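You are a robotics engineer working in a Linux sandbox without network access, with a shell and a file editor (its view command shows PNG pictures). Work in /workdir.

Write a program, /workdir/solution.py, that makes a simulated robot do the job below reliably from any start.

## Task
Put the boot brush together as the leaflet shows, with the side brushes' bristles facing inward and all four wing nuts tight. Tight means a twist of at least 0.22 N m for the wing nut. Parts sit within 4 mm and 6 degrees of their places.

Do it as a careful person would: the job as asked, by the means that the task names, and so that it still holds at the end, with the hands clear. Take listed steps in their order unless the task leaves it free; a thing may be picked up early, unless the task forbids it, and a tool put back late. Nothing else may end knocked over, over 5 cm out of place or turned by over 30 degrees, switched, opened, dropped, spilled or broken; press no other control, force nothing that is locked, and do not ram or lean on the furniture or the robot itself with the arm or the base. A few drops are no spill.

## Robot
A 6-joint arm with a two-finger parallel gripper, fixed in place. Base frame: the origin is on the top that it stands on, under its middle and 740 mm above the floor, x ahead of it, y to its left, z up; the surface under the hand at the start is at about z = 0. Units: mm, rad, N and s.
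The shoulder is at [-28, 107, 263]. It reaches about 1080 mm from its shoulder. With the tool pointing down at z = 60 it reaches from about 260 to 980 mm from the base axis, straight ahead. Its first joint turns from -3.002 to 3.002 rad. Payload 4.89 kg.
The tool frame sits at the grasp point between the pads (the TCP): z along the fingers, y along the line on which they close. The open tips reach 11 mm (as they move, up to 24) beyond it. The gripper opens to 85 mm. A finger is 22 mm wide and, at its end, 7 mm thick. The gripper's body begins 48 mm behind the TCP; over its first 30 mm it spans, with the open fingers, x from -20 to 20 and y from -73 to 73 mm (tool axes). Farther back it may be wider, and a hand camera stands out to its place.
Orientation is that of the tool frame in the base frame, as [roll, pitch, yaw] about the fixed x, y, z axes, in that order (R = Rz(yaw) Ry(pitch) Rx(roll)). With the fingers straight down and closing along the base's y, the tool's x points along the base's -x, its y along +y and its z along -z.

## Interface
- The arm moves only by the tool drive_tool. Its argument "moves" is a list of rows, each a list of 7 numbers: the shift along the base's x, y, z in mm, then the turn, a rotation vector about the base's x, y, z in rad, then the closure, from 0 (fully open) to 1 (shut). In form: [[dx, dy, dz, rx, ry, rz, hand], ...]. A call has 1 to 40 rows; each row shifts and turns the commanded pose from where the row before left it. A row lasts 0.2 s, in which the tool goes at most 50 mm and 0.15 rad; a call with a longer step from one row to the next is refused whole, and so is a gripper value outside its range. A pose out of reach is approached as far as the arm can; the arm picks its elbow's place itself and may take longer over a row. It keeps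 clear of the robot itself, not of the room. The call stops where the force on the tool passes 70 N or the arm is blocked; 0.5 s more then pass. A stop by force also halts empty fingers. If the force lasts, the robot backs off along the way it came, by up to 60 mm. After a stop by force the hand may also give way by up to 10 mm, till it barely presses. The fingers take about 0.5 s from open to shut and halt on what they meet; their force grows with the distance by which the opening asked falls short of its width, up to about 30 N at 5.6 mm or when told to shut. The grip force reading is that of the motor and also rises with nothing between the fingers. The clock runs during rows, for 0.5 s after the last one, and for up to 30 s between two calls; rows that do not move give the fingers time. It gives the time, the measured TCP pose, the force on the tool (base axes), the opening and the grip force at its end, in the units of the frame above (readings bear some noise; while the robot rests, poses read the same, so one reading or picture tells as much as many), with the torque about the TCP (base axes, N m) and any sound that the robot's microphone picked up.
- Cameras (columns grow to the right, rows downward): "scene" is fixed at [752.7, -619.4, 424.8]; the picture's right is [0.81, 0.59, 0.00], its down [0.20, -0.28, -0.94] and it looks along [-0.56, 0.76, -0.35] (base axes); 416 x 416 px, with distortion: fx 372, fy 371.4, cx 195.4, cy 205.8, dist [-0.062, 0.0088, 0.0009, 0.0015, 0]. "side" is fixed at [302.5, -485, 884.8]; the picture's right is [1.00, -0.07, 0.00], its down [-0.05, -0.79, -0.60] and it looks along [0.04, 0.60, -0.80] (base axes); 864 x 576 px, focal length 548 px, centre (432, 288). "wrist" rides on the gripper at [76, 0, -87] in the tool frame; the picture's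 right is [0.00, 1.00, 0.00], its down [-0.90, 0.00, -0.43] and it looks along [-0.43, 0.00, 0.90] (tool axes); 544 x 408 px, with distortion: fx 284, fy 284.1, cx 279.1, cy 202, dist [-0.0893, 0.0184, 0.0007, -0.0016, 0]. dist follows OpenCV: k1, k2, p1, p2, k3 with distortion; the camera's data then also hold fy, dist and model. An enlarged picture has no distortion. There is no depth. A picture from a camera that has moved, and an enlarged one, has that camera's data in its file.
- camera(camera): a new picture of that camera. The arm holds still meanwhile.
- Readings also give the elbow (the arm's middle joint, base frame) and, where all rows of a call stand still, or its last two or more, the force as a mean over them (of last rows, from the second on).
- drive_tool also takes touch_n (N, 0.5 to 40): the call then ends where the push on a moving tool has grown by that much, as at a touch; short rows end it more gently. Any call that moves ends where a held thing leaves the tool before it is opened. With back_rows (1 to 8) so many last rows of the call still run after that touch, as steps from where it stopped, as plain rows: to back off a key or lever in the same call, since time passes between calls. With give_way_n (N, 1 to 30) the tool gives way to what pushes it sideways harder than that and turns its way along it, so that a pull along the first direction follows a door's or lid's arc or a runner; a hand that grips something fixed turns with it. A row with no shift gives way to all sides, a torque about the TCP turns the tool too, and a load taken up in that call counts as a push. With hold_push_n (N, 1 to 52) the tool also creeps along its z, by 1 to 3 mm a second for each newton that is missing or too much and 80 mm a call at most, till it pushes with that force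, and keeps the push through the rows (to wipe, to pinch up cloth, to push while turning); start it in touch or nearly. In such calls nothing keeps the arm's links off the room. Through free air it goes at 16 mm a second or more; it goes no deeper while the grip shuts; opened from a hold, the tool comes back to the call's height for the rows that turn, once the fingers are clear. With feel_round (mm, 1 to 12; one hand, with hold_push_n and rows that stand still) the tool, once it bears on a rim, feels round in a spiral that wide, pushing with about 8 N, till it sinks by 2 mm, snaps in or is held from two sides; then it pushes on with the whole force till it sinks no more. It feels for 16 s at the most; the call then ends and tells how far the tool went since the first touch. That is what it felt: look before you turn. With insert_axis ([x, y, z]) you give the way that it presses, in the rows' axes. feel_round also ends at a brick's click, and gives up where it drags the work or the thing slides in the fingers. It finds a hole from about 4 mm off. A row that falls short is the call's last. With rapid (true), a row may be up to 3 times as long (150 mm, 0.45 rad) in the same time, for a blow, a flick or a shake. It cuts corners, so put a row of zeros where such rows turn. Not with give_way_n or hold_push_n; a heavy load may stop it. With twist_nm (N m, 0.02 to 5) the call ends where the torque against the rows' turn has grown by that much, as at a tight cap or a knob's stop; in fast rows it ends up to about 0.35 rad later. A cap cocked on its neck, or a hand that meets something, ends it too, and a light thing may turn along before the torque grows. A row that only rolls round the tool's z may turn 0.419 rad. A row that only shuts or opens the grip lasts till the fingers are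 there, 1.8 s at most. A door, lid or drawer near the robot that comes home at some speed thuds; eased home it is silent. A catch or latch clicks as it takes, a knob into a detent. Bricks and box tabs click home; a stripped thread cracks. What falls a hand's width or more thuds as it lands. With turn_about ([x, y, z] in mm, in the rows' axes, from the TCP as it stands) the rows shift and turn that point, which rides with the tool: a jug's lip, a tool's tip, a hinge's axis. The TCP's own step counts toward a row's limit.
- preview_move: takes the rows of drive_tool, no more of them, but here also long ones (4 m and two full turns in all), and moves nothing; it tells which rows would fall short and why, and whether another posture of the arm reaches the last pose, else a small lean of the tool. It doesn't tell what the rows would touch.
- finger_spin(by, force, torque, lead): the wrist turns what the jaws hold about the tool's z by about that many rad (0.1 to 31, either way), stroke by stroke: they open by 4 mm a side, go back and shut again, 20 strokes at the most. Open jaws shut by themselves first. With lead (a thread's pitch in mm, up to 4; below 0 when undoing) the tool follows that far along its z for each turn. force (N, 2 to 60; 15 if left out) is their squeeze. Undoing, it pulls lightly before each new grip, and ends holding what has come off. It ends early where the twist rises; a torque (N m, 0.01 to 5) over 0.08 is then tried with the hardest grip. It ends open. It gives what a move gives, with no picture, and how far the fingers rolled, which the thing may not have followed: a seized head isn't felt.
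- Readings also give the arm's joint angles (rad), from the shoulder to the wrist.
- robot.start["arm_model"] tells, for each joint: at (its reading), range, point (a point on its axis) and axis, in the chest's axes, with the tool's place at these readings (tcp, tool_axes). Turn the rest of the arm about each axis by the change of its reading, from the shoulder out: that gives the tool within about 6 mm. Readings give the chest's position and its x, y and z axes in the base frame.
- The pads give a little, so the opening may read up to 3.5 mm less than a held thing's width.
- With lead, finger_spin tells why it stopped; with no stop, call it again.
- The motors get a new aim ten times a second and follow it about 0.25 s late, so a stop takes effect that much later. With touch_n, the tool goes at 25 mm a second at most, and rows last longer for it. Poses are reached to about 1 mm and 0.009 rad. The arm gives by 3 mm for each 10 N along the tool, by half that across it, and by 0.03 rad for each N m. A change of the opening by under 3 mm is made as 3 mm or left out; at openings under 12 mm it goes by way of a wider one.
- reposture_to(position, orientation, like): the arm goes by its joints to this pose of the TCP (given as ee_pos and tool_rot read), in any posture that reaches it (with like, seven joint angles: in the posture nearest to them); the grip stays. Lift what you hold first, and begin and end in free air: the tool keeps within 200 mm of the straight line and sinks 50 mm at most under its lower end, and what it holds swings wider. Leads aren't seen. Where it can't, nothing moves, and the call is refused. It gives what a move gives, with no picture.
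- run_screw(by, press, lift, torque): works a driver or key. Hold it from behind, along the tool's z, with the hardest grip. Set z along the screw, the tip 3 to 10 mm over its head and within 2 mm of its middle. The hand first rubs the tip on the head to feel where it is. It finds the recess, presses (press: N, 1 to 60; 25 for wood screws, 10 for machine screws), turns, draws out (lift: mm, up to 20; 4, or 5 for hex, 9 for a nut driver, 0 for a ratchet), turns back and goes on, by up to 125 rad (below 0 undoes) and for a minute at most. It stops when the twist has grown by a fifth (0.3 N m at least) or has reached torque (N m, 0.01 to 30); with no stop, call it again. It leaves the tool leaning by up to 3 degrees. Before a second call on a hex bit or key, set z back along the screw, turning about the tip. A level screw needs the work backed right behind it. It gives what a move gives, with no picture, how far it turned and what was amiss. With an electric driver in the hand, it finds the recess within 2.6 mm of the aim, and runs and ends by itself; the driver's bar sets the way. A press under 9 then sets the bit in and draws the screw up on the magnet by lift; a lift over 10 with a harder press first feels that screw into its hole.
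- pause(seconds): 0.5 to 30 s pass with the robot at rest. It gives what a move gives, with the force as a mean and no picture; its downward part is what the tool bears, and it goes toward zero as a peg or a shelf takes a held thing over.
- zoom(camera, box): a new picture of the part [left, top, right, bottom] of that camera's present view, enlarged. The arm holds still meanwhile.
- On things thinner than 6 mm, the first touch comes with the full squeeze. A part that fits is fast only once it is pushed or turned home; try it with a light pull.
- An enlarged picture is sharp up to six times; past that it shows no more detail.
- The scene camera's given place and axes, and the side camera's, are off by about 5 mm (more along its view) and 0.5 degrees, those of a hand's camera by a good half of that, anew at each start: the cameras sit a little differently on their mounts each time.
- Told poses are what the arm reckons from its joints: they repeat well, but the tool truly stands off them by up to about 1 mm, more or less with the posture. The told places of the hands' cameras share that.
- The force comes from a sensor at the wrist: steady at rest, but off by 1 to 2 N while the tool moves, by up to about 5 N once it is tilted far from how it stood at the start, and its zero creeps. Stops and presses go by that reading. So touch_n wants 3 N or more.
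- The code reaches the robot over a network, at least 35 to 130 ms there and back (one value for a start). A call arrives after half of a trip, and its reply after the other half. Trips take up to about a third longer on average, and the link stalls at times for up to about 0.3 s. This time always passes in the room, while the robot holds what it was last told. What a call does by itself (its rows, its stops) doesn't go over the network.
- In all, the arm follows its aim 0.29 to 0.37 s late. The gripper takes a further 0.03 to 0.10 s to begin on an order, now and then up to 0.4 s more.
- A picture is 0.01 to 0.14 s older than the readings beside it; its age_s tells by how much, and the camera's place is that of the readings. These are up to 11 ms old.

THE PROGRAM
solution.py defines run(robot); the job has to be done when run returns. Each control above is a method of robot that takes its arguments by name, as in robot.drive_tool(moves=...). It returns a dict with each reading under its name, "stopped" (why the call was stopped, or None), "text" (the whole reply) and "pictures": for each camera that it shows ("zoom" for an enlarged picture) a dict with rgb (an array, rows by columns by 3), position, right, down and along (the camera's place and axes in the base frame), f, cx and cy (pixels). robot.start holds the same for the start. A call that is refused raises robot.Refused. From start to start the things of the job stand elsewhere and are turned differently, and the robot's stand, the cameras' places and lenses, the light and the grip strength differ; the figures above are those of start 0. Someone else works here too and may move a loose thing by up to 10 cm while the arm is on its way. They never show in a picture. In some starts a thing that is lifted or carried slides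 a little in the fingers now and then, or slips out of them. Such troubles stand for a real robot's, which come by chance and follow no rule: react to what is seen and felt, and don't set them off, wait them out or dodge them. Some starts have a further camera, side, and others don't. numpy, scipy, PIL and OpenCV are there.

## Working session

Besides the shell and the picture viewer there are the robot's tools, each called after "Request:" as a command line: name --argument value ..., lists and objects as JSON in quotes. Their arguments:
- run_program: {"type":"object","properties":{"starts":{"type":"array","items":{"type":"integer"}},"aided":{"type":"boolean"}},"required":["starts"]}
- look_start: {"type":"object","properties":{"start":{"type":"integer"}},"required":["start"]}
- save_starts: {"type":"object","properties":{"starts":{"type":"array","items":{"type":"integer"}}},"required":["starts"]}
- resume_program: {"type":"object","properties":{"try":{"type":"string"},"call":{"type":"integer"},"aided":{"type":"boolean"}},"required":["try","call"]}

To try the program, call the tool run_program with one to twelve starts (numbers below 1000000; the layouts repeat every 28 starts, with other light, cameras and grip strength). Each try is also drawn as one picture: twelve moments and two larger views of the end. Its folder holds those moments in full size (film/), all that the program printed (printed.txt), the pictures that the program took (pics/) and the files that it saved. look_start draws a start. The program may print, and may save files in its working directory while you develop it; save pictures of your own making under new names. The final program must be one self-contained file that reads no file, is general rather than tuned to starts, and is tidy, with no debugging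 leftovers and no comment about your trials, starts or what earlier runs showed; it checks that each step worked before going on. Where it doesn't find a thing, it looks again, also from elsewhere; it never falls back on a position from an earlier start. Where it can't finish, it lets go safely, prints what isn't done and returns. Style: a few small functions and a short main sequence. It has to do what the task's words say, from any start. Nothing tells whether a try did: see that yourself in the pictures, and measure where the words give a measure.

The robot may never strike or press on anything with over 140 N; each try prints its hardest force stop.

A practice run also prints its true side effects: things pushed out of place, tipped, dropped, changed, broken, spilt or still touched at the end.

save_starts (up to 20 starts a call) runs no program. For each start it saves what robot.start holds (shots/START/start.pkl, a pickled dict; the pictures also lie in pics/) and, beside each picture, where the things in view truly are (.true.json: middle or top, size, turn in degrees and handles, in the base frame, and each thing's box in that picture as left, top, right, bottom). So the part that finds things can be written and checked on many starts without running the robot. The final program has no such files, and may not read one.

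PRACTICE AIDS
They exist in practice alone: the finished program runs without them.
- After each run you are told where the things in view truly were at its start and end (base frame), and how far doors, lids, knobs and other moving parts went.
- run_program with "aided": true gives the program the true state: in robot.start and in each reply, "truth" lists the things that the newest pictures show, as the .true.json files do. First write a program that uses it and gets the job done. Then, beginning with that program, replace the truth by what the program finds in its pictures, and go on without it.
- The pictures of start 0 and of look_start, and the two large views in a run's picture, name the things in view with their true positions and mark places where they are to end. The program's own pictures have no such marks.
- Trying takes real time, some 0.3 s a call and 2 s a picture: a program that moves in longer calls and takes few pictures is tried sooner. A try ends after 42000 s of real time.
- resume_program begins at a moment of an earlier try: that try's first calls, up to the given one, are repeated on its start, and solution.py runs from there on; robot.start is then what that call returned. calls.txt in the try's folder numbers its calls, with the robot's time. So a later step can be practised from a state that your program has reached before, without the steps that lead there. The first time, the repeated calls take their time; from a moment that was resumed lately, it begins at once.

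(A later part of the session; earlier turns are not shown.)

```bash
cd /workdir; cat src/s6_handling.py
```

```text
from s5_bench import *
# ---------------------------------------------------------------- picking up and putting down

def locate(bench, part, views):
    """The best pose of a part around its place, or None; a nut that fits none of its rests may lean on something."""
    shape, others, found = part.shape, bench.things(part), []
    size, cell, least = (100, 1.0, 0.45) if shape is NUT else (340, 2.0, 0.55)
    edge_map = EdgeMap(views, frame(*part.middle[:2], part.bottom + 3), (size, size), cell)
    leaning = [NUT.grounded(frame(roll=roll / 2) @ frame(yaw=0.4 * spin)) for roll in range(1, 6) for spin in range(-3, 4)]
    for attitudes, count in (([rest.pose for rest in shape.rests], 3), (leaning, 1)):
        guesses = [part.pose, *(raised(guess, -3) for turn in attitudes for guess in edge_map.candidates(shape, turn)[:count])]
        found += [fit_loose(views, shape, guess, others, 4) for guess in guesses]
        possible = (item for item in found if could_lie_so(bench, item[1], others))
        quality, best = max(possible, key=lambda item: item[0], default=(0, part))
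        if shape is not NUT or quality > 0.6:
            break
    return best.pose if quality > least else None


def inspect(bench, part):
    """Measures a part in two close views and corrects the list of loose parts; tells whether it is there."""
    views, heading = [], heading_of(part.pose)
    for sign in (-1, 1):
        if part.shape is NUT:
            bench.view_from_above(part.middle + apply(frame(yaw=heading), [0, sign * 70, 0]), 120, heading)
            views.append(bench.look(part.middle, 3))
        else:
            bench.view_from_above(part.middle + apply(frame(yaw=heading), [sign * 40, sign * 20, 0]), 150, heading + pi / 2)
            views.append(bench.look())
    bench.loose, bench.doubtful = ([other for other in parts if other is not part] for parts in (bench.loose, bench.doubtful))
    if (pose := locate(bench, part, views)) is None:
        bench.failed_looks.append(part.pose)
        return False
    part.pose = pose
    bench.loose.append(part)
    return True


def grasps_of(shape, rests, leans):
    """Tool poses in the frame of a part that rests in such a way, each with the width gripped, best first."""
    grasps, offsets = [], np.arange(-5, 6) / 7 if shape.hole else [0]
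    for rest in rests:
        for offset, turn, lean, tip in product(offsets, (0, pi), leans, rest.tips):
            tips = frame(offset * shape.hole, 0, tip + 11 * abs(np.sin(lean)), turn, lean)
            cost = abs(offset) + 1.5 * abs(lean) + (tip - rest.tips[0]) / 30 + rest.width / 100
            grasps.append((cost, inv(rest.pose) @ tips @ frame(z=fingertip(rest.width)) @ DOWN, rest.width))
    return [(grasp, width) for _, grasp, width in sorted(grasps, key=lambda item: item[0])]


def way_in(tool, rise):
    """The tool pose from which the open fingers come down onto a thing, square to their closing line."""
    closing = tool[:3, 1]
    return frame(*rise * unit([0, 0, 1] - closing[2] * closing)) @ tool


def worth_trying(bench, part, grasps):
    """Untried grasps, then those that failed once; each failure close by calls for more room beside the other loose parts."""
    neighbours = np.concatenate([ROBOT_BODY, *(other.boxes for other in bench.loose if other is not part)])
    by_failures = [[], []]
    for grasp, width in grasps:
        tool = part.pose @ grasp
        close_by = [failed for failed in bench.failed_picks if distance(tool, failed) < 25]
        failures = sum(is_alike(tool, failed) for failed in close_by)
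        if failures < 2 and clearance(tool @ hand_boxes(width + 6), neighbours).min() > 4 * len(close_by):
            by_failures[failures].append((grasp, width))
    return by_failures[0] + by_failures[1]


def approach(bench, part, grasps, targets, most_roll=pi):
    """Chooses a grasp and a target at which the hand fits, and brings it near; returns the target or None."""
    arm, obstacles, grasps = bench.arm, bench.obstacles(part), worth_trying(bench, part, grasps)
    for (play, least), posture in product(((8, 1.5), (5, 0.5), (3, -0.5)), (arm.posture, -arm.posture)):
        def usable(tool, gaps, least):
            return (all(in_reach(way_in(tool, rise), posture) for rise in (0, 60, max(60, 200 - tool[2, 3])))
                    and all(bench.room(way_in(tool, rise), gap, posture, obstacles) > least
                            for rise, gap in zip((0, 0, 25, 50), gaps[:1] + gaps[1:] * 3)))

        def first_target(grasp, width):
            return next((target for target in targets if arm_state(target @ grasp, posture)[0][5] < most_roll
                         and usable(target @ grasp, (width, width + 4), 0)), None)

        plans = ((grasp, width, first_target(grasp, width)) for grasp, width in grasps
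                 if usable(part.pose @ grasp, (width, width + 2 * play), least))
        for grasp, width, target in islice((plan for plan in plans if plan[2] is not None), 5):
            if not bench.adopt(posture):
                break
            arm.grip(width + 2 * play)
            pick, place = part.pose @ grasp, target @ grasp
            up, over = (raised(tool, max(0, 190 - tool[2, 3])) for tool in (pick, place))
            route = bench.route(way_in(pick, 50))
            if route and arm.can_follow([*route, pick, up, *arc(up, over, posture, 0), *straight(over, place)]):
                arm.run(route)
                part.grasp, part.width = grasp, width
                return target
    return None


def lift(bench, tool):
    """Lifts the held part; one that reaches under the slab of the robot's stand is first drawn out by the shortest way."""
    arm, part, low = bench.arm, bench.held, raised(tool, 12)
    if clearance(part.boxes, ROBOT_BODY).min() < 5:
        obstacles = bench.obstacles(part)
        for length, turn in product(range(8, 81, 4), range(8)):
            shift = frame(length * np.cos(turn * pi / 4), length * np.sin(turn * pi / 4))
            boxes = raised(shift @ part.boxes, 12)
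            if (clearance(boxes, ROBOT_BODY).min() > 10 and clearance(boxes, obstacles).min() > 3
                    and in_reach(shift @ low, arm.posture) and bench.room(shift @ low, arm.gap, arm.posture, obstacles) > 0):
                arm.move(low)
                arm.move(shift @ low, touch_n=15)
                tool = shift @ tool
                break
    arm.move(way_in(tool, 50))


def pick_up(bench, part, slack=3.0, deeper=0.0):
    """From the pose above it: a last look, then feels down, grips and lifts."""
    arm, shape = bench.arm, part.shape
    view = bench.look(part.middle, 3 if shape is NUT else 1)
    result = fit([view], shape, part.pose, (1.5, 1.5, 0.01, 0.002, 0.002, 0.03), 2.5, bench.things(part), frame(*part.middle))
    if result.quality < (0.4 if shape is NUT else 0.5):
        raise Setback(f"the {shape.name} has moved")
    part.pose = result.pose
    tool = part.pose @ part.grasp
    bench.failed_picks.append(tool)
    arm.settle(way_in(tool, 45), within=0.8)
    if arm.feel(raised(tool, -deeper), 5):
        if arm.pose[2, 3] > tool[2, 3] + 3:
            raise Setback(f"the fingers met something beside the {shape.name}")
        tool = raised(tool, arm.pose[2, 3] - tool[2, 3] + fingertip(part.width) - fingertip(arm.gap) + 0.3)
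    arm.settle(tool, within=0.6)
    if abs(arm.close() - part.width) > slack or arm.gap < 2:
        raise Setback(f"the fingers missed the {shape.name}")
    part.grasp = part.grasp @ nudge(step_between(np.eye(4), inv(part.pose @ part.grasp) @ arm.pose) * [1, 0, 1, 0, 1, 0])
    bench.held, part.width = part, arm.gap
    lift(bench, tool)
    bench.failed_picks.pop()


def let_go(bench):
    arm, part = bench.arm, bench.held
    part.pose, bench.held = arm.pose @ inv(part.grasp), None
    arm.grip(part.width + 5)
    arm.feel(way_in(arm.aim, 25), 15)
    arm.move(way_in(arm.aim, 35))


def set_down(bench, target):
    arm, tool = bench.arm, target @ bench.held.grasp
    if not bench.go(raised(tool, 45)):
        raise Setback("there is no clear way to a free place")
    arm.feel(raised(tool, -12), 4)
    arm.move(raised(arm.aim, 2 * abs(tool[2, 1])))
    let_go(bench)


def is_handy(spot):
    """Whether the hand can come down onto this spot in both of the wrist's postures."""
    return all(any(in_reach(spot @ frame(z=height, yaw=yaw) @ DOWN, posture) for yaw in (0, pi))
               for height, posture in product((30, 190), (NORMAL, FLIPPED)))


def free_places(bench, part, turn):
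    """Poses on the board, untried, handy and near ones first, at which the part, so turned, is well apart from the others.

    Failing that, an upright bar may lie across the sole brushes, and the scraper across a top bar, where the hand can lie
    level. Narrow places on the board come last.
    """
    others, pose = np.concatenate([other.boxes for other in bench.things(part)]), raised(part.shape.grounded(turn), 2)
    spots = sorted((bench.board @ frame(x, y) for x in range(-320, 321, 40) for y in (-155, -100, -45, 10, 60)),
                   key=lambda spot: (any(distance(spot, place) < 70 for place in part.places_tried),
                                     not is_handy(spot), distance(spot, part.pose)))
    poses = np.array([spot @ frame(yaw=yaw * pi / 4) @ pose for spot in spots for yaw in range(8)])
    gaps = np.array([clearance(pose @ part.shape.boxes, others).min() for pose in poses])
    perches = [bar.pose @ frame(z=TOP.height) for bar in bench.fitted if bar.shape is TOP and part.shape is SCRAPER]
    if part.shape is not NUT and len(bench.fitted) > 1 and tilt(turn) < 0.1:
        perches.append(bench.plate.pose @ frame(0, 30, BRISTLE_TOP))
    return [*poses[gaps > 45], *(perch @ frame(yaw=yaw) @ pose for perch in perches for yaw in (pi / 2, -pi / 2)),
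            *poses[(gaps > 25) & (gaps <= 45)], *poses[(gaps > 12) & (gaps <= 25)]]


def wing_tip_grasps(nut):
    """Grasps on the wing tips of a lying nut, and how it is turned once the hand has leaned over with it."""
    top, wings = nut.pose[:3, 2], nut.pose[:3, 0]
    level = frame(*apply(nut.pose, [0, 0, 16]), np.arctan2(top[1], top[0]))
    roll = 0.4 * wings[2] * np.sign(wings @ level[:3, 1])
    hold, depth = level @ frame(roll=roll), level[2, 3] - nut.bottom - 32 * abs(roll) - 1
    grasps = [inv(nut.pose) @ hold @ frame(corner, 0, -depth, pitch=lean) @ frame(-11, 0, fingertip(41), pi) @ DOWN
              for lean, corner in ((0.2, 4.5), (0, 12), (0.35, 3))]
    return [(grasp, 41) for grasp in grasps], frame(pitch=-1.15) @ inv(hold) @ nut.pose


def ways_to_move(part):
    """Grasps, the part's turn when it is set down and how much deeper to feel: first those that stand it up."""
    shape, rest = part.shape, part.rest
    if shape is NUT and rest is not shape.rests[0]:
        yield *wing_tip_grasps(part), 3.0
    if rest.tip_over:
        yield grasps_of(shape, [rest], (0, 0.4, -0.4, 0.8, -0.8)), frame(roll=rest.tip_over) @ rest.pose, 0.0
    lying = part.pose if shape is NUT else rest.pose
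    turns = [frame(yaw=k * pi / 8) @ lying for k in range(8 if shape is NUT else 1)]
    height = np.ptp(apply(lying, shape.hull)[:, 2])
    square = [shape.resting(turn, (1.5, 0.3 * height)) for turn in turns] if shape is NUT else [rest]
    yield grasps_of(shape, square, (0, 0.3, -0.3, 0.6, -0.6, 0.9, -0.9)), lying, 0.0
    for slant in (0.25, 0.45, 0.6):
        slanted = [shape.resting(frame(roll=roll) @ turn, (0.5 * height, 0.68 * height))
                   for roll, turn in product((-slant, slant), turns)]
        yield grasps_of(shape, slanted, (0, 0.3, -0.3)), lying, 0.0


def rearrange(bench, part):
    """Takes a part to a free place, turning it toward upright if the hand has room; tells whether that worked."""
    for grasps, turn, deeper in ways_to_move(part):
        if (target := approach(bench, part, grasps, free_places(bench, part, turn))) is not None:
            pick_up(bench, part, 30, deeper)
            set_down(bench, target)
            part.places_tried.append(target)
            placed = Part(part.shape, target)
            part.pose = frame(*placed.middle[:2], placed.bottom - 2) @ part.shape.grounded(part.pose)
            return True
    return False


def freeing_pushes(bench, part, posture):
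    """Frames at the part's rear with x along a clear way that keeps it on the board, and how far it must go to be gripped."""
    obstacles, grasps = bench.obstacles(part), next(ways_to_move(part))[0]
    tightest = min(1, clearance(raised(part.boxes, 4), obstacles).min())
    for length, turn in product((30, 55, 80), range(0, 8, 1 if part.shape is NUT else 2)):
        way = frame(*part.middle[:2], part.bottom, heading_of(part.pose) + turn * pi / 4)
        shifts = [frame(*share * length * way[:3, 0]) for share in (0.3, 0.6, 1)]
        before, after = (abs(apply(inv(bench.board) @ shift, part.middle)[:2] + [0, 40]) for shift in (np.eye(4), shifts[-1]))
        tools = ((shifts[-1] @ part.pose @ grasp, width + 20) for grasp, width in grasps)
        if ((after < np.maximum(before + 5, (355, 125))).all()
                and all(clearance(raised(shift @ part.boxes, 4), obstacles).min() > tightest - 1 for shift in shifts)
                and any(in_reach(tool, posture) and bench.room(tool, gap, posture, obstacles) > 1.5 for tool, gap in tools)):
            yield way @ frame(apply(inv(way) @ part.pose, part.shape.hull)[:, 0].min()), length


def push_clear(bench, part):
    """Pushes a hemmed-in part away from its neighbours with the shut fingers; tells whether there was a way to."""
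    arm, others, everything = bench.arm, bench.obstacles(part), bench.obstacles()
    for posture in (arm.posture, -arm.posture):
        for rear, length in freeing_pushes(bench, part, posture):
            is_tall = any(x < 5 and z > 20 for x, _, z in apply(inv(rear) @ part.pose, part.shape.hull))
            for tip, yaw, lean in product((4, 16) if is_tall else (4,), (0, pi, pi / 2, -pi / 2), (0, 0.3, -0.3)):
                start, end = (rear @ frame(x, 0, tip + 11 * abs(lean), yaw, lean) @ frame(z=fingertip(0)) @ DOWN
                              for x in (-19, length - 9))
                checks = [(raised(start, rise), everything) for rise in (0, 25, 60)]
                checks += [(tool, others) for tool in (*straight(start, end, 20), raised(end, 25), raised(end, 60))]
                if (all(in_reach(tool, posture) and bench.room(tool, 0, posture, near) > 1.5 for tool, near in checks)
                        and bench.adopt(posture)):
                    arm.grip(0)
                    if bench.go(raised(start, 60)):
                        if not arm.feel(start, 5):
                            arm.feel(end, 10)
                            arm.move(frame(*-5 * rear[:3, 0]) @ arm.aim)
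                        arm.move(raised(arm.aim, 60))
                        return True
    return False


def make_room(bench, part):
    """Moves the part, or else the nearest of its neighbours that can be moved; tells whether one could."""
    def gap(other):
        return clearance(part.boxes, other.boxes).min()

    neighbours = sorted((other for other in bench.loose if other is not part and gap(other) < 40), key=gap)
    return (rearrange(bench, part) or push_clear(bench, part)
            or any(inspect(bench, other) and (rearrange(bench, other) or push_clear(bench, other)) for other in neighbours))


def take(bench, shape, seats, grasps, most_roll=pi):
    """Picks up a part of this kind so that it can go to one of the seats; returns that seat.

    One that lies on the work comes first, then those that stand upright, then the nearest, and last the doubtful ones.
    Nothing is pushed, and no neighbour moved, while another part of the kind can be had without that.
    """
    def rank(part):
        in_the_way = (abs(apply(inv(bench.plate.pose), part.middle)[:2]) < (150, 105)).all()
        return not in_the_way, part.rest is not shape.rests[0], distance(part.pose, targets[0])

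    targets = [bench.plate.pose @ seat for seat in seats]
    listed = sorted((part for part in bench.loose if part.shape is shape), key=rank)
    doubtful = [part for part in bench.doubtful if part.shape is shape]
    for remedy, part in (*product([rearrange], listed), *product([make_room], listed + doubtful[:6])):
        for _ in range(6):
            if not inspect(bench, part):
                break
            if part.rest is shape.rests[0] and (target := approach(bench, part, grasps, targets, most_roll)) is not None:
                pick_up(bench, part)
                return inv(bench.plate.pose) @ target
            if not remedy(bench, part):
                break
    raise Setback(f"no {shape.name} can be taken")
```

```bash
cd /workdir; cat src/s2_models.py; cat dev/d28.py; cat dev/d9.py; cat dev/e19.py
```

```text
from s1_geometry import *
# ---------------------------------------------------------------- models of the parts and the hand

BOARD_TOP = 9.0
PLATE_TOP = 8.0
BRISTLE_TOP = 46.0
STUD_TOP = 117.0
STUDS = list(product((-105, 105), (-33, 63)))
PINS = [(x, y, STUD_TOP) for x, y in STUDS] + [(-105, 15, 19), (105, 15, 19), (-60, -72.5, 33), (60, -72.5, 33)]
TABLE = box((-900, 1200), (-1200, 1200), (-200, 0))
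BOARD = box((-387, 387), (-197, 117), (-50, 0))
DOWN = frame(pitch=pi)


def circle(radius, x=0.0, y=0.0, sides=24):
    angles = np.arange(sides) * 2 * pi / sides
    return np.c_[x + radius * np.cos(angles), y + radius * np.sin(angles)]


def rectangle(length, width):
    return np.array([[1, 1], [-1, 1], [-1, -1], [1, -1]]) * [length / 2, width / 2]


class Shape:
    """A rigid thing: sampled edges to match, convex solids that hide edges, boxes to keep clear of, ways to rest.

    A row of `edges` holds a point, the tangent, the normals of the two faces, whether the edge shows
    only as an outline, and its weight.
    """

    def __init__(self, name, boxes, **facts):
        self.name, self.boxes = name, np.array(boxes)
        self.edges, self.hull, self.solids, self.rests = np.zeros((0, 14)), np.zeros((0, 3)), [], []
        vars(self).update(facts)

    def add_prism(self, polygon, low, high, weights, pose=np.eye(4), spacing=4.0, solid=True):
        """The weights are those of the top rim, the bottom rim and the upright outlines."""
        following = np.roll(polygon, -1, 0)
        normals = np.c_[unit(following - polygon)[:, ::-1] * [1, -1], np.zeros(len(polygon))] * solid
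        up, rows = np.array([0, 0, 1]), []
        for a, b, normal, previous in zip(polygon, following, normals, np.roll(normals, 1, 0)):
            lines = [((*a, high), (*b, high), up, normal, 0), ((*a, low), (*b, low), -up, normal, 0),
                     ((*a, low), (*a, high), previous, normal, 1)]
            for (start, end, first, second, outline), weight in zip(lines, weights):
                start, end = apply(pose, [start, end])
                count = max(1, round(norm(end - start) / spacing)) if weight else 0
                rows += [[*start + (end - start) * (k + 0.5) / count, *unit(end - start),
                          *pose[:3, :3] @ first, *pose[:3, :3] @ second, outline, weight] for k in range(count)]
        self.edges = np.vstack([self.edges, *rows])
        self.hull = np.vstack([self.hull, apply(pose, [(*point, z) for point in polygon for z in (low, high)])])
        if solid:
            sides = np.c_[normals, -(normals[:, :2] * polygon).sum(1)]
            self.solids.append(np.vstack([sides, [0, 0, 1, -high], [0, 0, -1, low]]) @ inv(pose))
        return self

    def grounded(self, pose):
        """The pose shifted so that the thing stands on z = 0, centred on the origin."""
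        points = apply(pose, self.hull)
        return frame(*-(points.min(0) + points.max(0))[:2] / 2, -points[:, 2].min()) @ pose

    def resting(self, turn, tips, width=None, tip_over=0.0):
        """A way to lie on a flat top, to be gripped along the top's y.

        `tips` are heights for the fingertips, `width` is the thing's width between them, and `tip_over`
        is a roll about the top's x after which the thing falls on toward upright.
        """
        pose = self.grounded(turn)
        return SimpleNamespace(pose=pose, tips=tips, width=width or np.ptp(apply(pose, self.hull)[:, 1]), tip_over=tip_over)


def make_bar(name, count, size, hole, rests, bristles=(), twin=np.eye(4)):
    """A bar along x with two upright holes; its frame lies on its underside, midway between them.

    `twin` turns a brush so that its body stays where it is and its bristles point the other way.
    """
    length, width, height = size
    body = box((-length / 2, length / 2), (-width / 2, width / 2), (0, height))
    bar = Shape(name, [body, *bristles], count=count, height=height, hole=hole, twin=twin)
    bar.add_prism(rectangle(length - 0.3, width - 0.3), 0.3, height - 0.2, (1, 0.3, 0.5))
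    for x in (-hole, hole):
        bar.add_prism(circle(4.9, x, sides=16), 0, height, (1.5, 1.5, 0), solid=False)
    bar.solids += [faces(block) for block in bristles]
    bar.hull = corners(bar.boxes)
    bar.rests = [bar.resting(frame(roll=roll), *facts) for roll, *facts in rests]
    return bar


def make_nut():
    """The wings spread along x; the frame lies on the underside of the hub."""
    nut = Shape("wing nut", [box((-8.3, 8.3), (-8.3, 8.3), (0, 12.5)), box((-20.3, 20.3), (-1.8, 1.8), (4.5, 20.5))],
                count=4, height=12.5, hole=0, twin=np.eye(4))
    nut.add_prism(circle(8.3, sides=36), 0.3, 12.2, (1, 1, 1), spacing=1.5)
    nut.add_prism(circle(4.4), 0, 12.5, (1, 1, 0), solid=False)
    wing = np.array([(8.3, 3), (13.7, 4.5), (20.3, 13), (20, 19.5), (17.65, 20.5), (13.7, 20.2), (8.3, 12.85)])
    for yaw in (0, pi):
        nut.add_prism(wing, -1.75, 1.75, (1, 1, 1), frame(yaw=yaw, roll=pi / 2), spacing=1.5)
    lying = [frame(roll=pi / 2) @ frame(yaw=spin) for spin in (-0.33, 0.33)]
    nut.rests = [nut.resting(np.eye(4), (3.5,)), *(nut.resting(turn, (1.5,)) for turn in (*lying, frame(roll=2.255)))]
    return nut


def make_plate():
    posts = [box((x - 4, x + 4), (y - 4, y + 4), (0, top)) for x, y, top in PINS]
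    plate = Shape("plate", [box((-135, 135), (-87, 87), (0, PLATE_TOP)), *posts])
    plate.add_prism(rectangle(270, 174), 0, 6.3, (1, 0, 0), spacing=6)
    for x, y, top in PINS:
        plate.add_prism(circle(3, x, y, 20), top - 1, top, (1, 0, 0))
        plate.add_prism(circle(3.9, x, y, 48), 6.6, top - 2, (0, 0, 1), spacing=6)
    return plate


def make_leaflet():
    panel = frame(y=-96, roll=-pi / 6) @ [box((-210, 210), (0, 150), (0, 306)), box((-210, 210), (-12, 150), (60, 306))]
    return Shape("leaflet", panel).add_prism(np.array([(-96, 0), (96, 0), (57, 265)]), -210, 210, (1, 1, 1),
                                             frame(yaw=pi / 2, roll=pi / 2), spacing=8)


PLATE = make_plate()
LEAFLET = make_leaflet()
SOLE = make_bar("sole brush", 3, (234, 36, 14), 105, [(0, (17, 24), 30), (1.69, (22,), None, -0.9), (pi, (26,), None, -0.9)],
                [box((-86, 86), (-15, 15), (14, 38))], frame(z=14, pitch=pi))
RAIL = make_bar("spacer rail", 2, (136, 28, 30), 48, [(0, (16, 24.5)), (pi / 2, (18,), None, -0.95)])
SIDE = make_bar("side brush", 2, (136, 24, 45), 48, [(0, (18, 29)), (pi / 2, (17,), None, -1.0), (-pi / 2, (36,), None, 0.9)],
                [box((-62, 62), (12, 42), (4, 41))], frame(yaw=pi))
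TOP = make_bar("top bar", 2, (136, 28, 12), 48, [(0, (2.5,)), (pi / 2, (17,), None, -0.7)])
SCRAPER = make_bar("mud scraper bar", 1, (150, 16, 40), 60, [(0, (18, 26)), (pi / 2, (2.5,), None, -pi / 2)])
NUT = make_nut()
STUD = Shape("stud", []).add_prism(circle(3), -1, 0, (1, 0, 0))
KINDS = (SOLE, RAIL, SIDE, TOP, SCRAPER, NUT)


def fingertip(gap):
    """How far the fingertips reach beyond the TCP at this opening."""
    return np.sqrt(57.5 ** 2 - (gap / 2 - 5.5) ** 2) - 33.3


def hand_boxes(gap):
    """The hand in the tool frame: the two pads first, then their links, the body and the camera."""
    pad, tip = gap / 2, fingertip(gap)
    finger = [box((-11, 11), (pad, pad + 7), (tip - 38, tip)), box((-8, 8), (pad + 7, pad + 13.5), (tip - 39, tip - 6)),
              box((-18, 18), (pad + 1, pad + 31), (tip - 66, tip - 34)), box((-20, 20), (0, 63 + pad / 4), (-86, -46))]
    fingers = [frame(yaw=yaw) @ block for block in finger for yaw in (0, pi)]
    return np.array([*fingers, box((-38, 38), (-42, 42), (-170, -76)), box((38, 100), (-20, 20), (-125, -78))])
from d9 import *
k=int(sys.argv[1]); b=replay('033_start196',k,SIDE)
print(*['%.2f%s%s'%(q,pstr(b,p),'' if could_lie_so(b,p,b.things()) else 'X') for q,p in sorted(FOUND,key=lambda r:-r[0]) if p.shape is SIDE and p.middle[0]>430 and p.middle[1]>30][:16]); print('DOUBT',*[pstr(b,p) for p in b.doubtful if p.shape is SIDE])
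g=frame(569,58,9,np.radians(3))@SIDE.rests[1].pose
r=fit(b.views,SIDE,g,(10,10,6,.002,.002,.2),7,(),frame(569,58,36)); print(r.quality,r.sightings,pstr(b,Part(SIDE,r.pose)),[(round(f.quality,2),round(f.sightings,2)) for f in (fit([v],SIDE,r.pose,(.01,)*3+(1e-4,)*3,1.01) for v in b.views)])
q,p=fit_loose(b.views,SIDE,g); print(q,pstr(b,p))
if k==1: mont([draw(v,[(SIDE,r.pose)],2) for v in b.views if v.shows(np.array([[569,58,36.]]))[0]],'/workdir/dev/m.png',2,w=816)
from d2 import *
import time,s5_bench
FOUND=[]; ll=s5_bench.list_loose
def spy(b,found): FOUND[:]=found; ll(b,found)
s5_bench.list_loose=spy
def replay(run,k,lost):
    S,d,n=load(run,k); new=int(run[:3])>30
    views=[view(x) for x in S[n:n+(22 if new else 13)]]
    b=Bench.__new__(Bench); b.held=None; b.plate=Part(PLATE,d['plate']); b.board=d['plate']; b.leaflet=d['leaflet'] is not None and Part(LEAFLET,d['leaflet']) or None; b.fitted=[Part(K[a],p) for a,p in d['fitted']]; b.loose=[]; b.doubtful=[]; b.failed_looks=[]
    it=iter([views[:18],views[18:]] if new else [[v for v in views[:9] for _ in 'ab'],views[9:]]); s5_bench.look_over=lambda *a:next(it)
    b.views=survey(b,lost); return b
def pstr(b,p):
    P=inv(b.plate.pose); return '%s(%d,%d,%.0f|%d)'%(p.shape.name[:2],*apply(P,p.middle)[:2].round(),p.bottom-9,np.degrees(tilt(p.pose)))
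def experiment(robot):
    b=Bench(robot); get_bearings(b)
    odd=b.plate.pose[1,3]<0
    for shape,roll in ((SIDE,1.05),(SIDE,-1.05),(TOP,1.0) if odd else (SOLE,1.1)):
        def test(s):
            part=max((p for p in b.loose if p.shape is shape),key=lambda p:roll*apply(inv(b.board),p.middle)[0])
            inspect(b,part)
            target=approach(b,part,grasps_of(shape,shape.rests[:1],(0,))[:14],free_places(b,part,frame(roll=roll))[:80])
            if target is None: print('cannot tip',shape.name,roll); return
            pick_up(b,part); set_down(b,target); free_hand(b); survey(b,shape)
            part=min((p for p in b.loose if p.shape is shape),key=lambda p:distance(p.pose,target)); out=[]
            for _ in range(4):
                ok=inspect(b,part); out.append(pstr(b,part)+('' if ok else '?')+' r%d'%[r is part.rest for r in shape.rests].index(True))
                if not ok or part.rest is shape.rests[0] or not rearrange(b,part): break
            print(roll,*out)
        persist(b,1,test); free_hand(b)
```

```bash
cd /workdir; cat src/s3_vision.py
```

```text
from s2_models import *
# ---------------------------------------------------------------- vision

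class View:
    """A picture of the hand camera. `mount` corrects the camera's told pose."""

    def __init__(self, picture, tool, gap, mount):
        self.picture, self.tool = picture, tool
        self.told = np.eye(4)
        self.told[:3] = np.c_[picture["right"], picture["down"], picture["along"], picture["position"]]
        self.camera = self.told @ mount
        self.image = cv2.GaussianBlur(picture["rgb"].astype(np.float32), (0, 0), 0.7)
        self.hand = [faces(tool @ block) - [0, 0, 0, 2] for block in hand_boxes(gap)[:-1]]

    @property
    def eye(self):
        return self.camera[:3, 3]

    def project(self, points):
        lens, local = self.picture, apply(inv(self.camera), points)
        x, y = (np.clip(local[..., k] / np.maximum(local[..., 2], 1), -1.5, 1.5) for k in (0, 1))
        k1, k2, p1, p2, _ = lens.get("dist", np.zeros(5))
        r2 = x * x + y * y
        gain = 1 + k1 * r2 + k2 * r2 * r2
        x, y = x * gain + 2 * p1 * x * y + p2 * (r2 + 2 * x * x), y * gain + p1 * (r2 + 2 * y * y) + 2 * p2 * x * y
        return np.stack([lens["cx"] + lens["f"] * x, lens["cy"] + lens.get("fy", lens["f"]) * y], -1) - 0.5

    def shows(self, points, solids=()):
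        pixels = self.project(points)
        inside = ((pixels > 3) & (pixels < np.array(self.image.shape[1::-1]) - 4)).all(-1)
        inside[inside] = ~hidden(points[inside], self.eye, [*self.hand, *solids])
        return inside

    def sample(self, pixels):
        return cv2.remap(self.image, pixels.astype(np.float32), None, cv2.INTER_LINEAR, borderMode=cv2.BORDER_REPLICATE)


def hidden(points, eye, solids):
    covered = np.zeros(len(points), bool)
    for planes in solids:
        outside = points @ planes[:, :3].T + planes[:, 3] + 0.3
        rate = (eye - points) @ planes[:, :3].T + 1e-9
        enters, leaves = np.where(rate < 0, -outside / rate, 0), np.where(rate > 0, -outside / rate, 1)
        covered |= np.maximum(enters.max(1), 0) < np.minimum(leaves.min(1), 1)
    return covered


def solids_of(parts):
    return [planes @ inv(part.pose) for part in parts for planes in part.shape.solids]


def facing_edges(shape, eye):
    edges = shape.edges
    first, second = (((eye - edges[:, :3]) * edges[:, k:k + 3]).sum(1) > 0 for k in (6, 9))
    edges = edges[np.where(edges[:, 12] > 0, first != second, first | second)]
    return edges[~hidden(edges[:, :3], eye, shape.solids)]


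def match_edges(view, shape, pose, reach, solids):
    """Pairs each visible model edge point with the clearest picture edge within `reach` mm across it."""
    edges = facing_edges(shape, apply(inv(pose), view.eye))
    points = apply(pose, edges[:, :3])
    pixels = view.project(points)
    along = view.project(points + 0.5 * edges[:, 3:6] @ pose[:3, :3].T) - pixels
    scale = view.picture["f"] / norm(points - view.eye, axis=1)
    keep = view.shows(points, solids) & (norm(along, axis=1) > 0.15 * scale)
    if not keep.any():
        return None
    edges, pixels, along, scale = edges[keep], pixels[keep], unit(along[keep]), scale[keep]
    across = along[:, ::-1] * [1, -1]
    span = max(1.5, reach * np.median(scale))
    offsets = np.arange(-np.ceil(span) - 1, np.ceil(span) + 1.1, 0.5)
    aside = (along * np.clip(scale / 4, 0.7, 2)[:, None])[:, None]
    lanes = [view.sample(pixels[:, None] + offsets[:, None] * across[:, None] + k * aside) for k in (-1, 0, 1)]
    profile = sum(lanes) / 3
    level = profile.mean((1, 2))[:, None] + 25
    slope = norm(profile[:, 3:] - profile[:, :-3], axis=2) / level
    clutter = norm(lanes[2] - lanes[0], axis=2)[:, 3:-2] / level
    before, peak, after, offsets = slope[:, :-2], slope[:, 1:-1], slope[:, 2:], offsets[1:-4] + 0.75
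    clear = np.maximum(peak - 0.7 * clutter, 0)
    strength = clear ** 2 / (clear ** 2 + 0.06 ** 2) * (peak >= before) * (peak > after)
    best = np.arange(len(edges)), (strength * peak ** 0.3 * np.exp(-(offsets / span) ** 2)).argmax(1)
    between = np.clip((before - after) / np.minimum(before - 2 * peak + after, -1e-9), -1, 1)[best] / 4
    return SimpleNamespace(view=view, points=edges[:, :3], across=across, scale=scale, weight=edges[:, 13], share=keep.mean(),
                           target=pixels + (offsets[best[1]] + between)[:, None] * across, strength=strength[best])


def fit(views, shape, guess, spread, reach=4.0, others=(), pivot=None, mount=None):
    """Moves the shape onto the edges in the views; given a mount, corrects that as well.

    `spread` tells how far it may shift along and turn about the axes of the pivot, or else its own.
    Returns the pose, the share of edges that were found, how many whole sights of it the views make, and the mount.
    """
    pivot = guess if pivot is None else pivot
    spread = np.array(spread if mount is None else [*spread, 3, 3, 3, 0.006, 0.006, 0.006], float)
    change, solids = np.zeros(len(spread)), solids_of(others)

    def posed(change):
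        for view in views if mount is not None else ():
            view.camera = view.told @ mount @ nudge(change[6:])
        return pivot @ nudge(change[:6]) @ inv(pivot) @ guess

    def misfit(change):
        pose = posed(change)
        return np.concatenate([((m.view.project(apply(pose, m.points)) - m.target) * m.across).sum(1) / m.scale
                               for m in matches])

    for reach in np.geomspace(reach, 0.5, 4 + int(2 * np.log(reach))):
        matches = [m for view in views if (m := match_edges(view, shape, posed(change), reach, solids))]
        if sum(len(m.points) for m in matches) < 12:
            return SimpleNamespace(pose=guess, quality=0.0, sightings=0.0, mount=mount)
        weight, strength, scale = (np.concatenate([vars(m)[key] for m in matches]) for key in ("weight", "strength", "scale"))
        noise, error = np.hypot(0.12, 0.4 / scale), misfit(change)
        slopes = np.stack([(misfit(change + probe) - error) / 1e-4 for probe in np.eye(len(spread)) * 1e-4], 1)
        step = np.zeros(len(spread))
        for _ in range(6):
            trust = weight * strength / (1 + ((error + slopes @ step) / np.maximum(reach / 2, 2 * noise)) ** 2) ** 2
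            pull = slopes.T * trust / (4 * noise) ** 2
            step = np.linalg.solve(pull @ slopes + np.diag(spread ** -2), -pull @ error - change / spread ** 2)
        change = change + step
    quality = np.average(strength * np.exp(-((error + slopes @ step) / (3 * noise)) ** 2), weights=weight)
    return SimpleNamespace(pose=posed(change), quality=quality, sightings=sum(m.share for m in matches),
                           mount=None if mount is None else mount @ nudge(change[6:]))


class EdgeMap:
    """What several views show of an area, seen from straight above at a range of heights."""

    def __init__(self, views, area, size, cell=2.0):
        self.views, self.area, self.cell, self.layer = views, area, cell, cache(self.directions)
        self.x, self.y = np.meshgrid(*(np.arange(-length / 2, length / 2, cell) for length in size))

    def directions(self, height):
        """Edge directions at this height, as doubled angles in complex numbers."""
        grid = apply(self.area, np.dstack([self.x, self.y, 0 * self.x + height]))
        total, weights = np.zeros(self.x.shape, np.complex64), np.zeros(self.x.shape, np.float32)
        for view in self.views:
            coarse = grid[::4, ::4]
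            shown = view.shows(coarse.reshape(-1, 3)).reshape(coarse.shape[:2]).astype(np.uint8)
            left, top, width, depth = 4 * np.array(cv2.boundingRect(shown))
            window = np.s_[top:top + depth, left:left + width]
            if min(width, depth) > 8:
                steep = (cv2.erode(shown, None) * unit(view.eye - coarse)[..., 2] ** 6).astype(np.float32)
                weight = cv2.resize(steep, self.x.shape[::-1])[window]
                down, right = np.gradient(np.log(view.sample(view.project(grid[window])) + 25), axis=(0, 1))
                doubled = ((right + 1j * down) ** 2).sum(2)
                total[window] += weight * doubled / (abs(doubled) + 0.05 ** 2)
                weights[window] += weight
        return total / (weights + 0.03)

    def candidates(self, shape, rest):
        """Poses, best first, at which both halves of the shape's upper outline find edges."""
        edges = facing_edges(shape, apply(inv(rest), [0, 0, 1e5]))
        points, tangents = apply(rest, edges[:, :3]), edges[:, 3:6] @ rest[:3, :3].T
        level = 3 * np.bincount((points[:, 2] / 3 + 0.5).astype(int)).argmax()
        keep = (abs(points[:, 2] - level) < 10) & (abs(tangents[:, 2]) < 0.8)
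        spots, normals = ((v[:, 0] + 1j * v[:, 1])[keep] for v in (points / self.cell, 1j * unit(tangents[:, :2])))
        upper = spots.imag > spots.imag.mean()
        layers = np.array([self.layer(level + rise) for rise in (-9, -6, -3, 0, 3)])
        field, half = np.take_along_axis(layers, abs(layers).argmax(0)[None], 0)[0], int(abs(spots).max()) + 2
        field = np.pad(np.dstack([field.real, field.imag]).astype(np.float32), ((half, half), (half, half), (0, 0)))
        field = cv2.GaussianBlur(field, (0, 0), 0.6)

        def score(yaw, chosen):
            turned, template = spots[chosen] * np.exp(1j * yaw) + half * (1 + 1j), np.zeros((2 * half + 1,) * 2, complex)
            np.add.at(template, (turned.imag.round().astype(int), turned.real.round().astype(int)),
                      (normals[chosen] * np.exp(1j * yaw)) ** 2 / len(turned))
            return cv2.matchTemplate(field, np.dstack([template.real, template.imag]).astype(np.float32), cv2.TM_CCORR)

        best, yaws = np.zeros(self.x.shape, np.float32), np.zeros(self.x.shape)
        for yaw in np.arange(0, 2 * pi if tilt(rest) else pi, min(0.15, 1.6 / half)):
            scores = np.minimum(score(yaw, upper), score(yaw, ~upper))
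            yaws[scores > best] = yaw
            best = np.maximum(best, scores)
        peaks = map(tuple, np.argwhere((best == cv2.dilate(best, np.ones((9, 9)))) & (best > 0.2)))
        return [self.area @ frame(self.x[at], self.y[at], 0, yaws[at]) @ rest for at in sorted(peaks, key=lambda at: -best[at])]


class EdgeVolume:
    """An edge map's layers as one block, emptied inside the known boxes, to find things at any height and slope."""

    def __init__(self, edge_map, known):
        self.area, self.random = edge_map.area, np.random.default_rng(0)
        self.cell = np.array([edge_map.cell, edge_map.cell, 3])
        self.origin = [edge_map.x[0, 0], edge_map.y[0, 0], 0] - self.cell
        self.field = np.zeros((*np.add(edge_map.x.T.shape, 2), 59), np.complex64)
        for level in range(1, 58):
            layer = self.field[..., level]
            layer[1:-1, 1:-1] = edge_map.directions(3 * level - 3).T
            cells = np.argwhere(abs(layer) > 0.15)
            points = apply(self.area, self.origin + np.insert(cells, 2, level, 1) * self.cell)
            for planes in map(faces, known):
                layer[tuple(cells[(points @ planes[:, :3].T + planes[:, 3] < 2).all(1)].T)] = 0
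        self.clear = np.argwhere(abs(self.field) > 0.5)

    def score(self, poses, points, tangents):
        turns = poses[..., :3, :3].swapaxes(-1, -2)
        cells = ((points @ turns + poses[..., None, :3, 3] - self.origin) / self.cell + 0.5).astype(int)
        values = self.field[tuple(np.moveaxis(cells.clip(0, np.array(self.field.shape) - 1), -1, 0))]
        return -(values * (tangents @ turns @ [1, -1j, 0]) ** 2).real.mean(-1)

    def trials(self, points, tangents, count):
        """Random poses, each of which lays one of the points along a clear edge."""
        cells, which = self.random.choice(self.clear, count), self.random.integers(len(points), size=count)
        yaws = np.angle(-self.field[tuple(cells.T)]) / 2 - np.angle(tangents[which] @ [1, 1j, 0]) + pi * (np.arange(count) % 2)
        poses = nudge(np.outer(yaws, np.eye(6)[5])) @ nudge(self.random.normal(size=(count, 6)) * [0, 0, 0, 0.3, 0.2, 0.03])
        poses[:, :3, 3] = self.origin + cells * self.cell - (poses[:, :3, :3] @ points[which, :, None])[..., 0]
        return poses

    def candidates(self, shape, rest):
        """Distinct poses, best first: the best of many trials climb in ever smaller steps."""
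        edges = facing_edges(shape, apply(inv(rest), [0, 0, 1e5]))
        edges = edges[::len(edges) // 70 + 1]
        rest = frame(*-apply(rest, edges[:, :3]).mean(0)) @ rest
        model = apply(rest, edges[:, :3]), edges[:, 3:6] @ rest[:3, :3].T
        length, width, _ = np.ptp(model[0], axis=0)
        batches = (self.trials(*model, 4000) for _ in range(60))
        poses = np.concatenate([batch[np.argsort(-self.score(batch, *model))[:20]] for batch in batches])
        for scale in np.geomspace(1, 0.2, 12):
            steps = self.random.normal(size=(30, 6)) * (self.random.random((30, 6)) < 0.35)
            steps = nudge([np.zeros(6), *steps * scale * [length / 8, 3, 7, 10 / width, 25 / length, 8 / length]])
            scores = np.array([self.score(poses @ step, *model) for step in steps]).T
            poses = poses @ steps[scores.argmax(1)]
        best = []
        for pose in poses[np.argsort(-scores.max(1))]:
            if all(distance(pose, other) > length / 4 for other in best):
                best.append(pose)
        return [self.area @ pose @ rest for pose in best]
```

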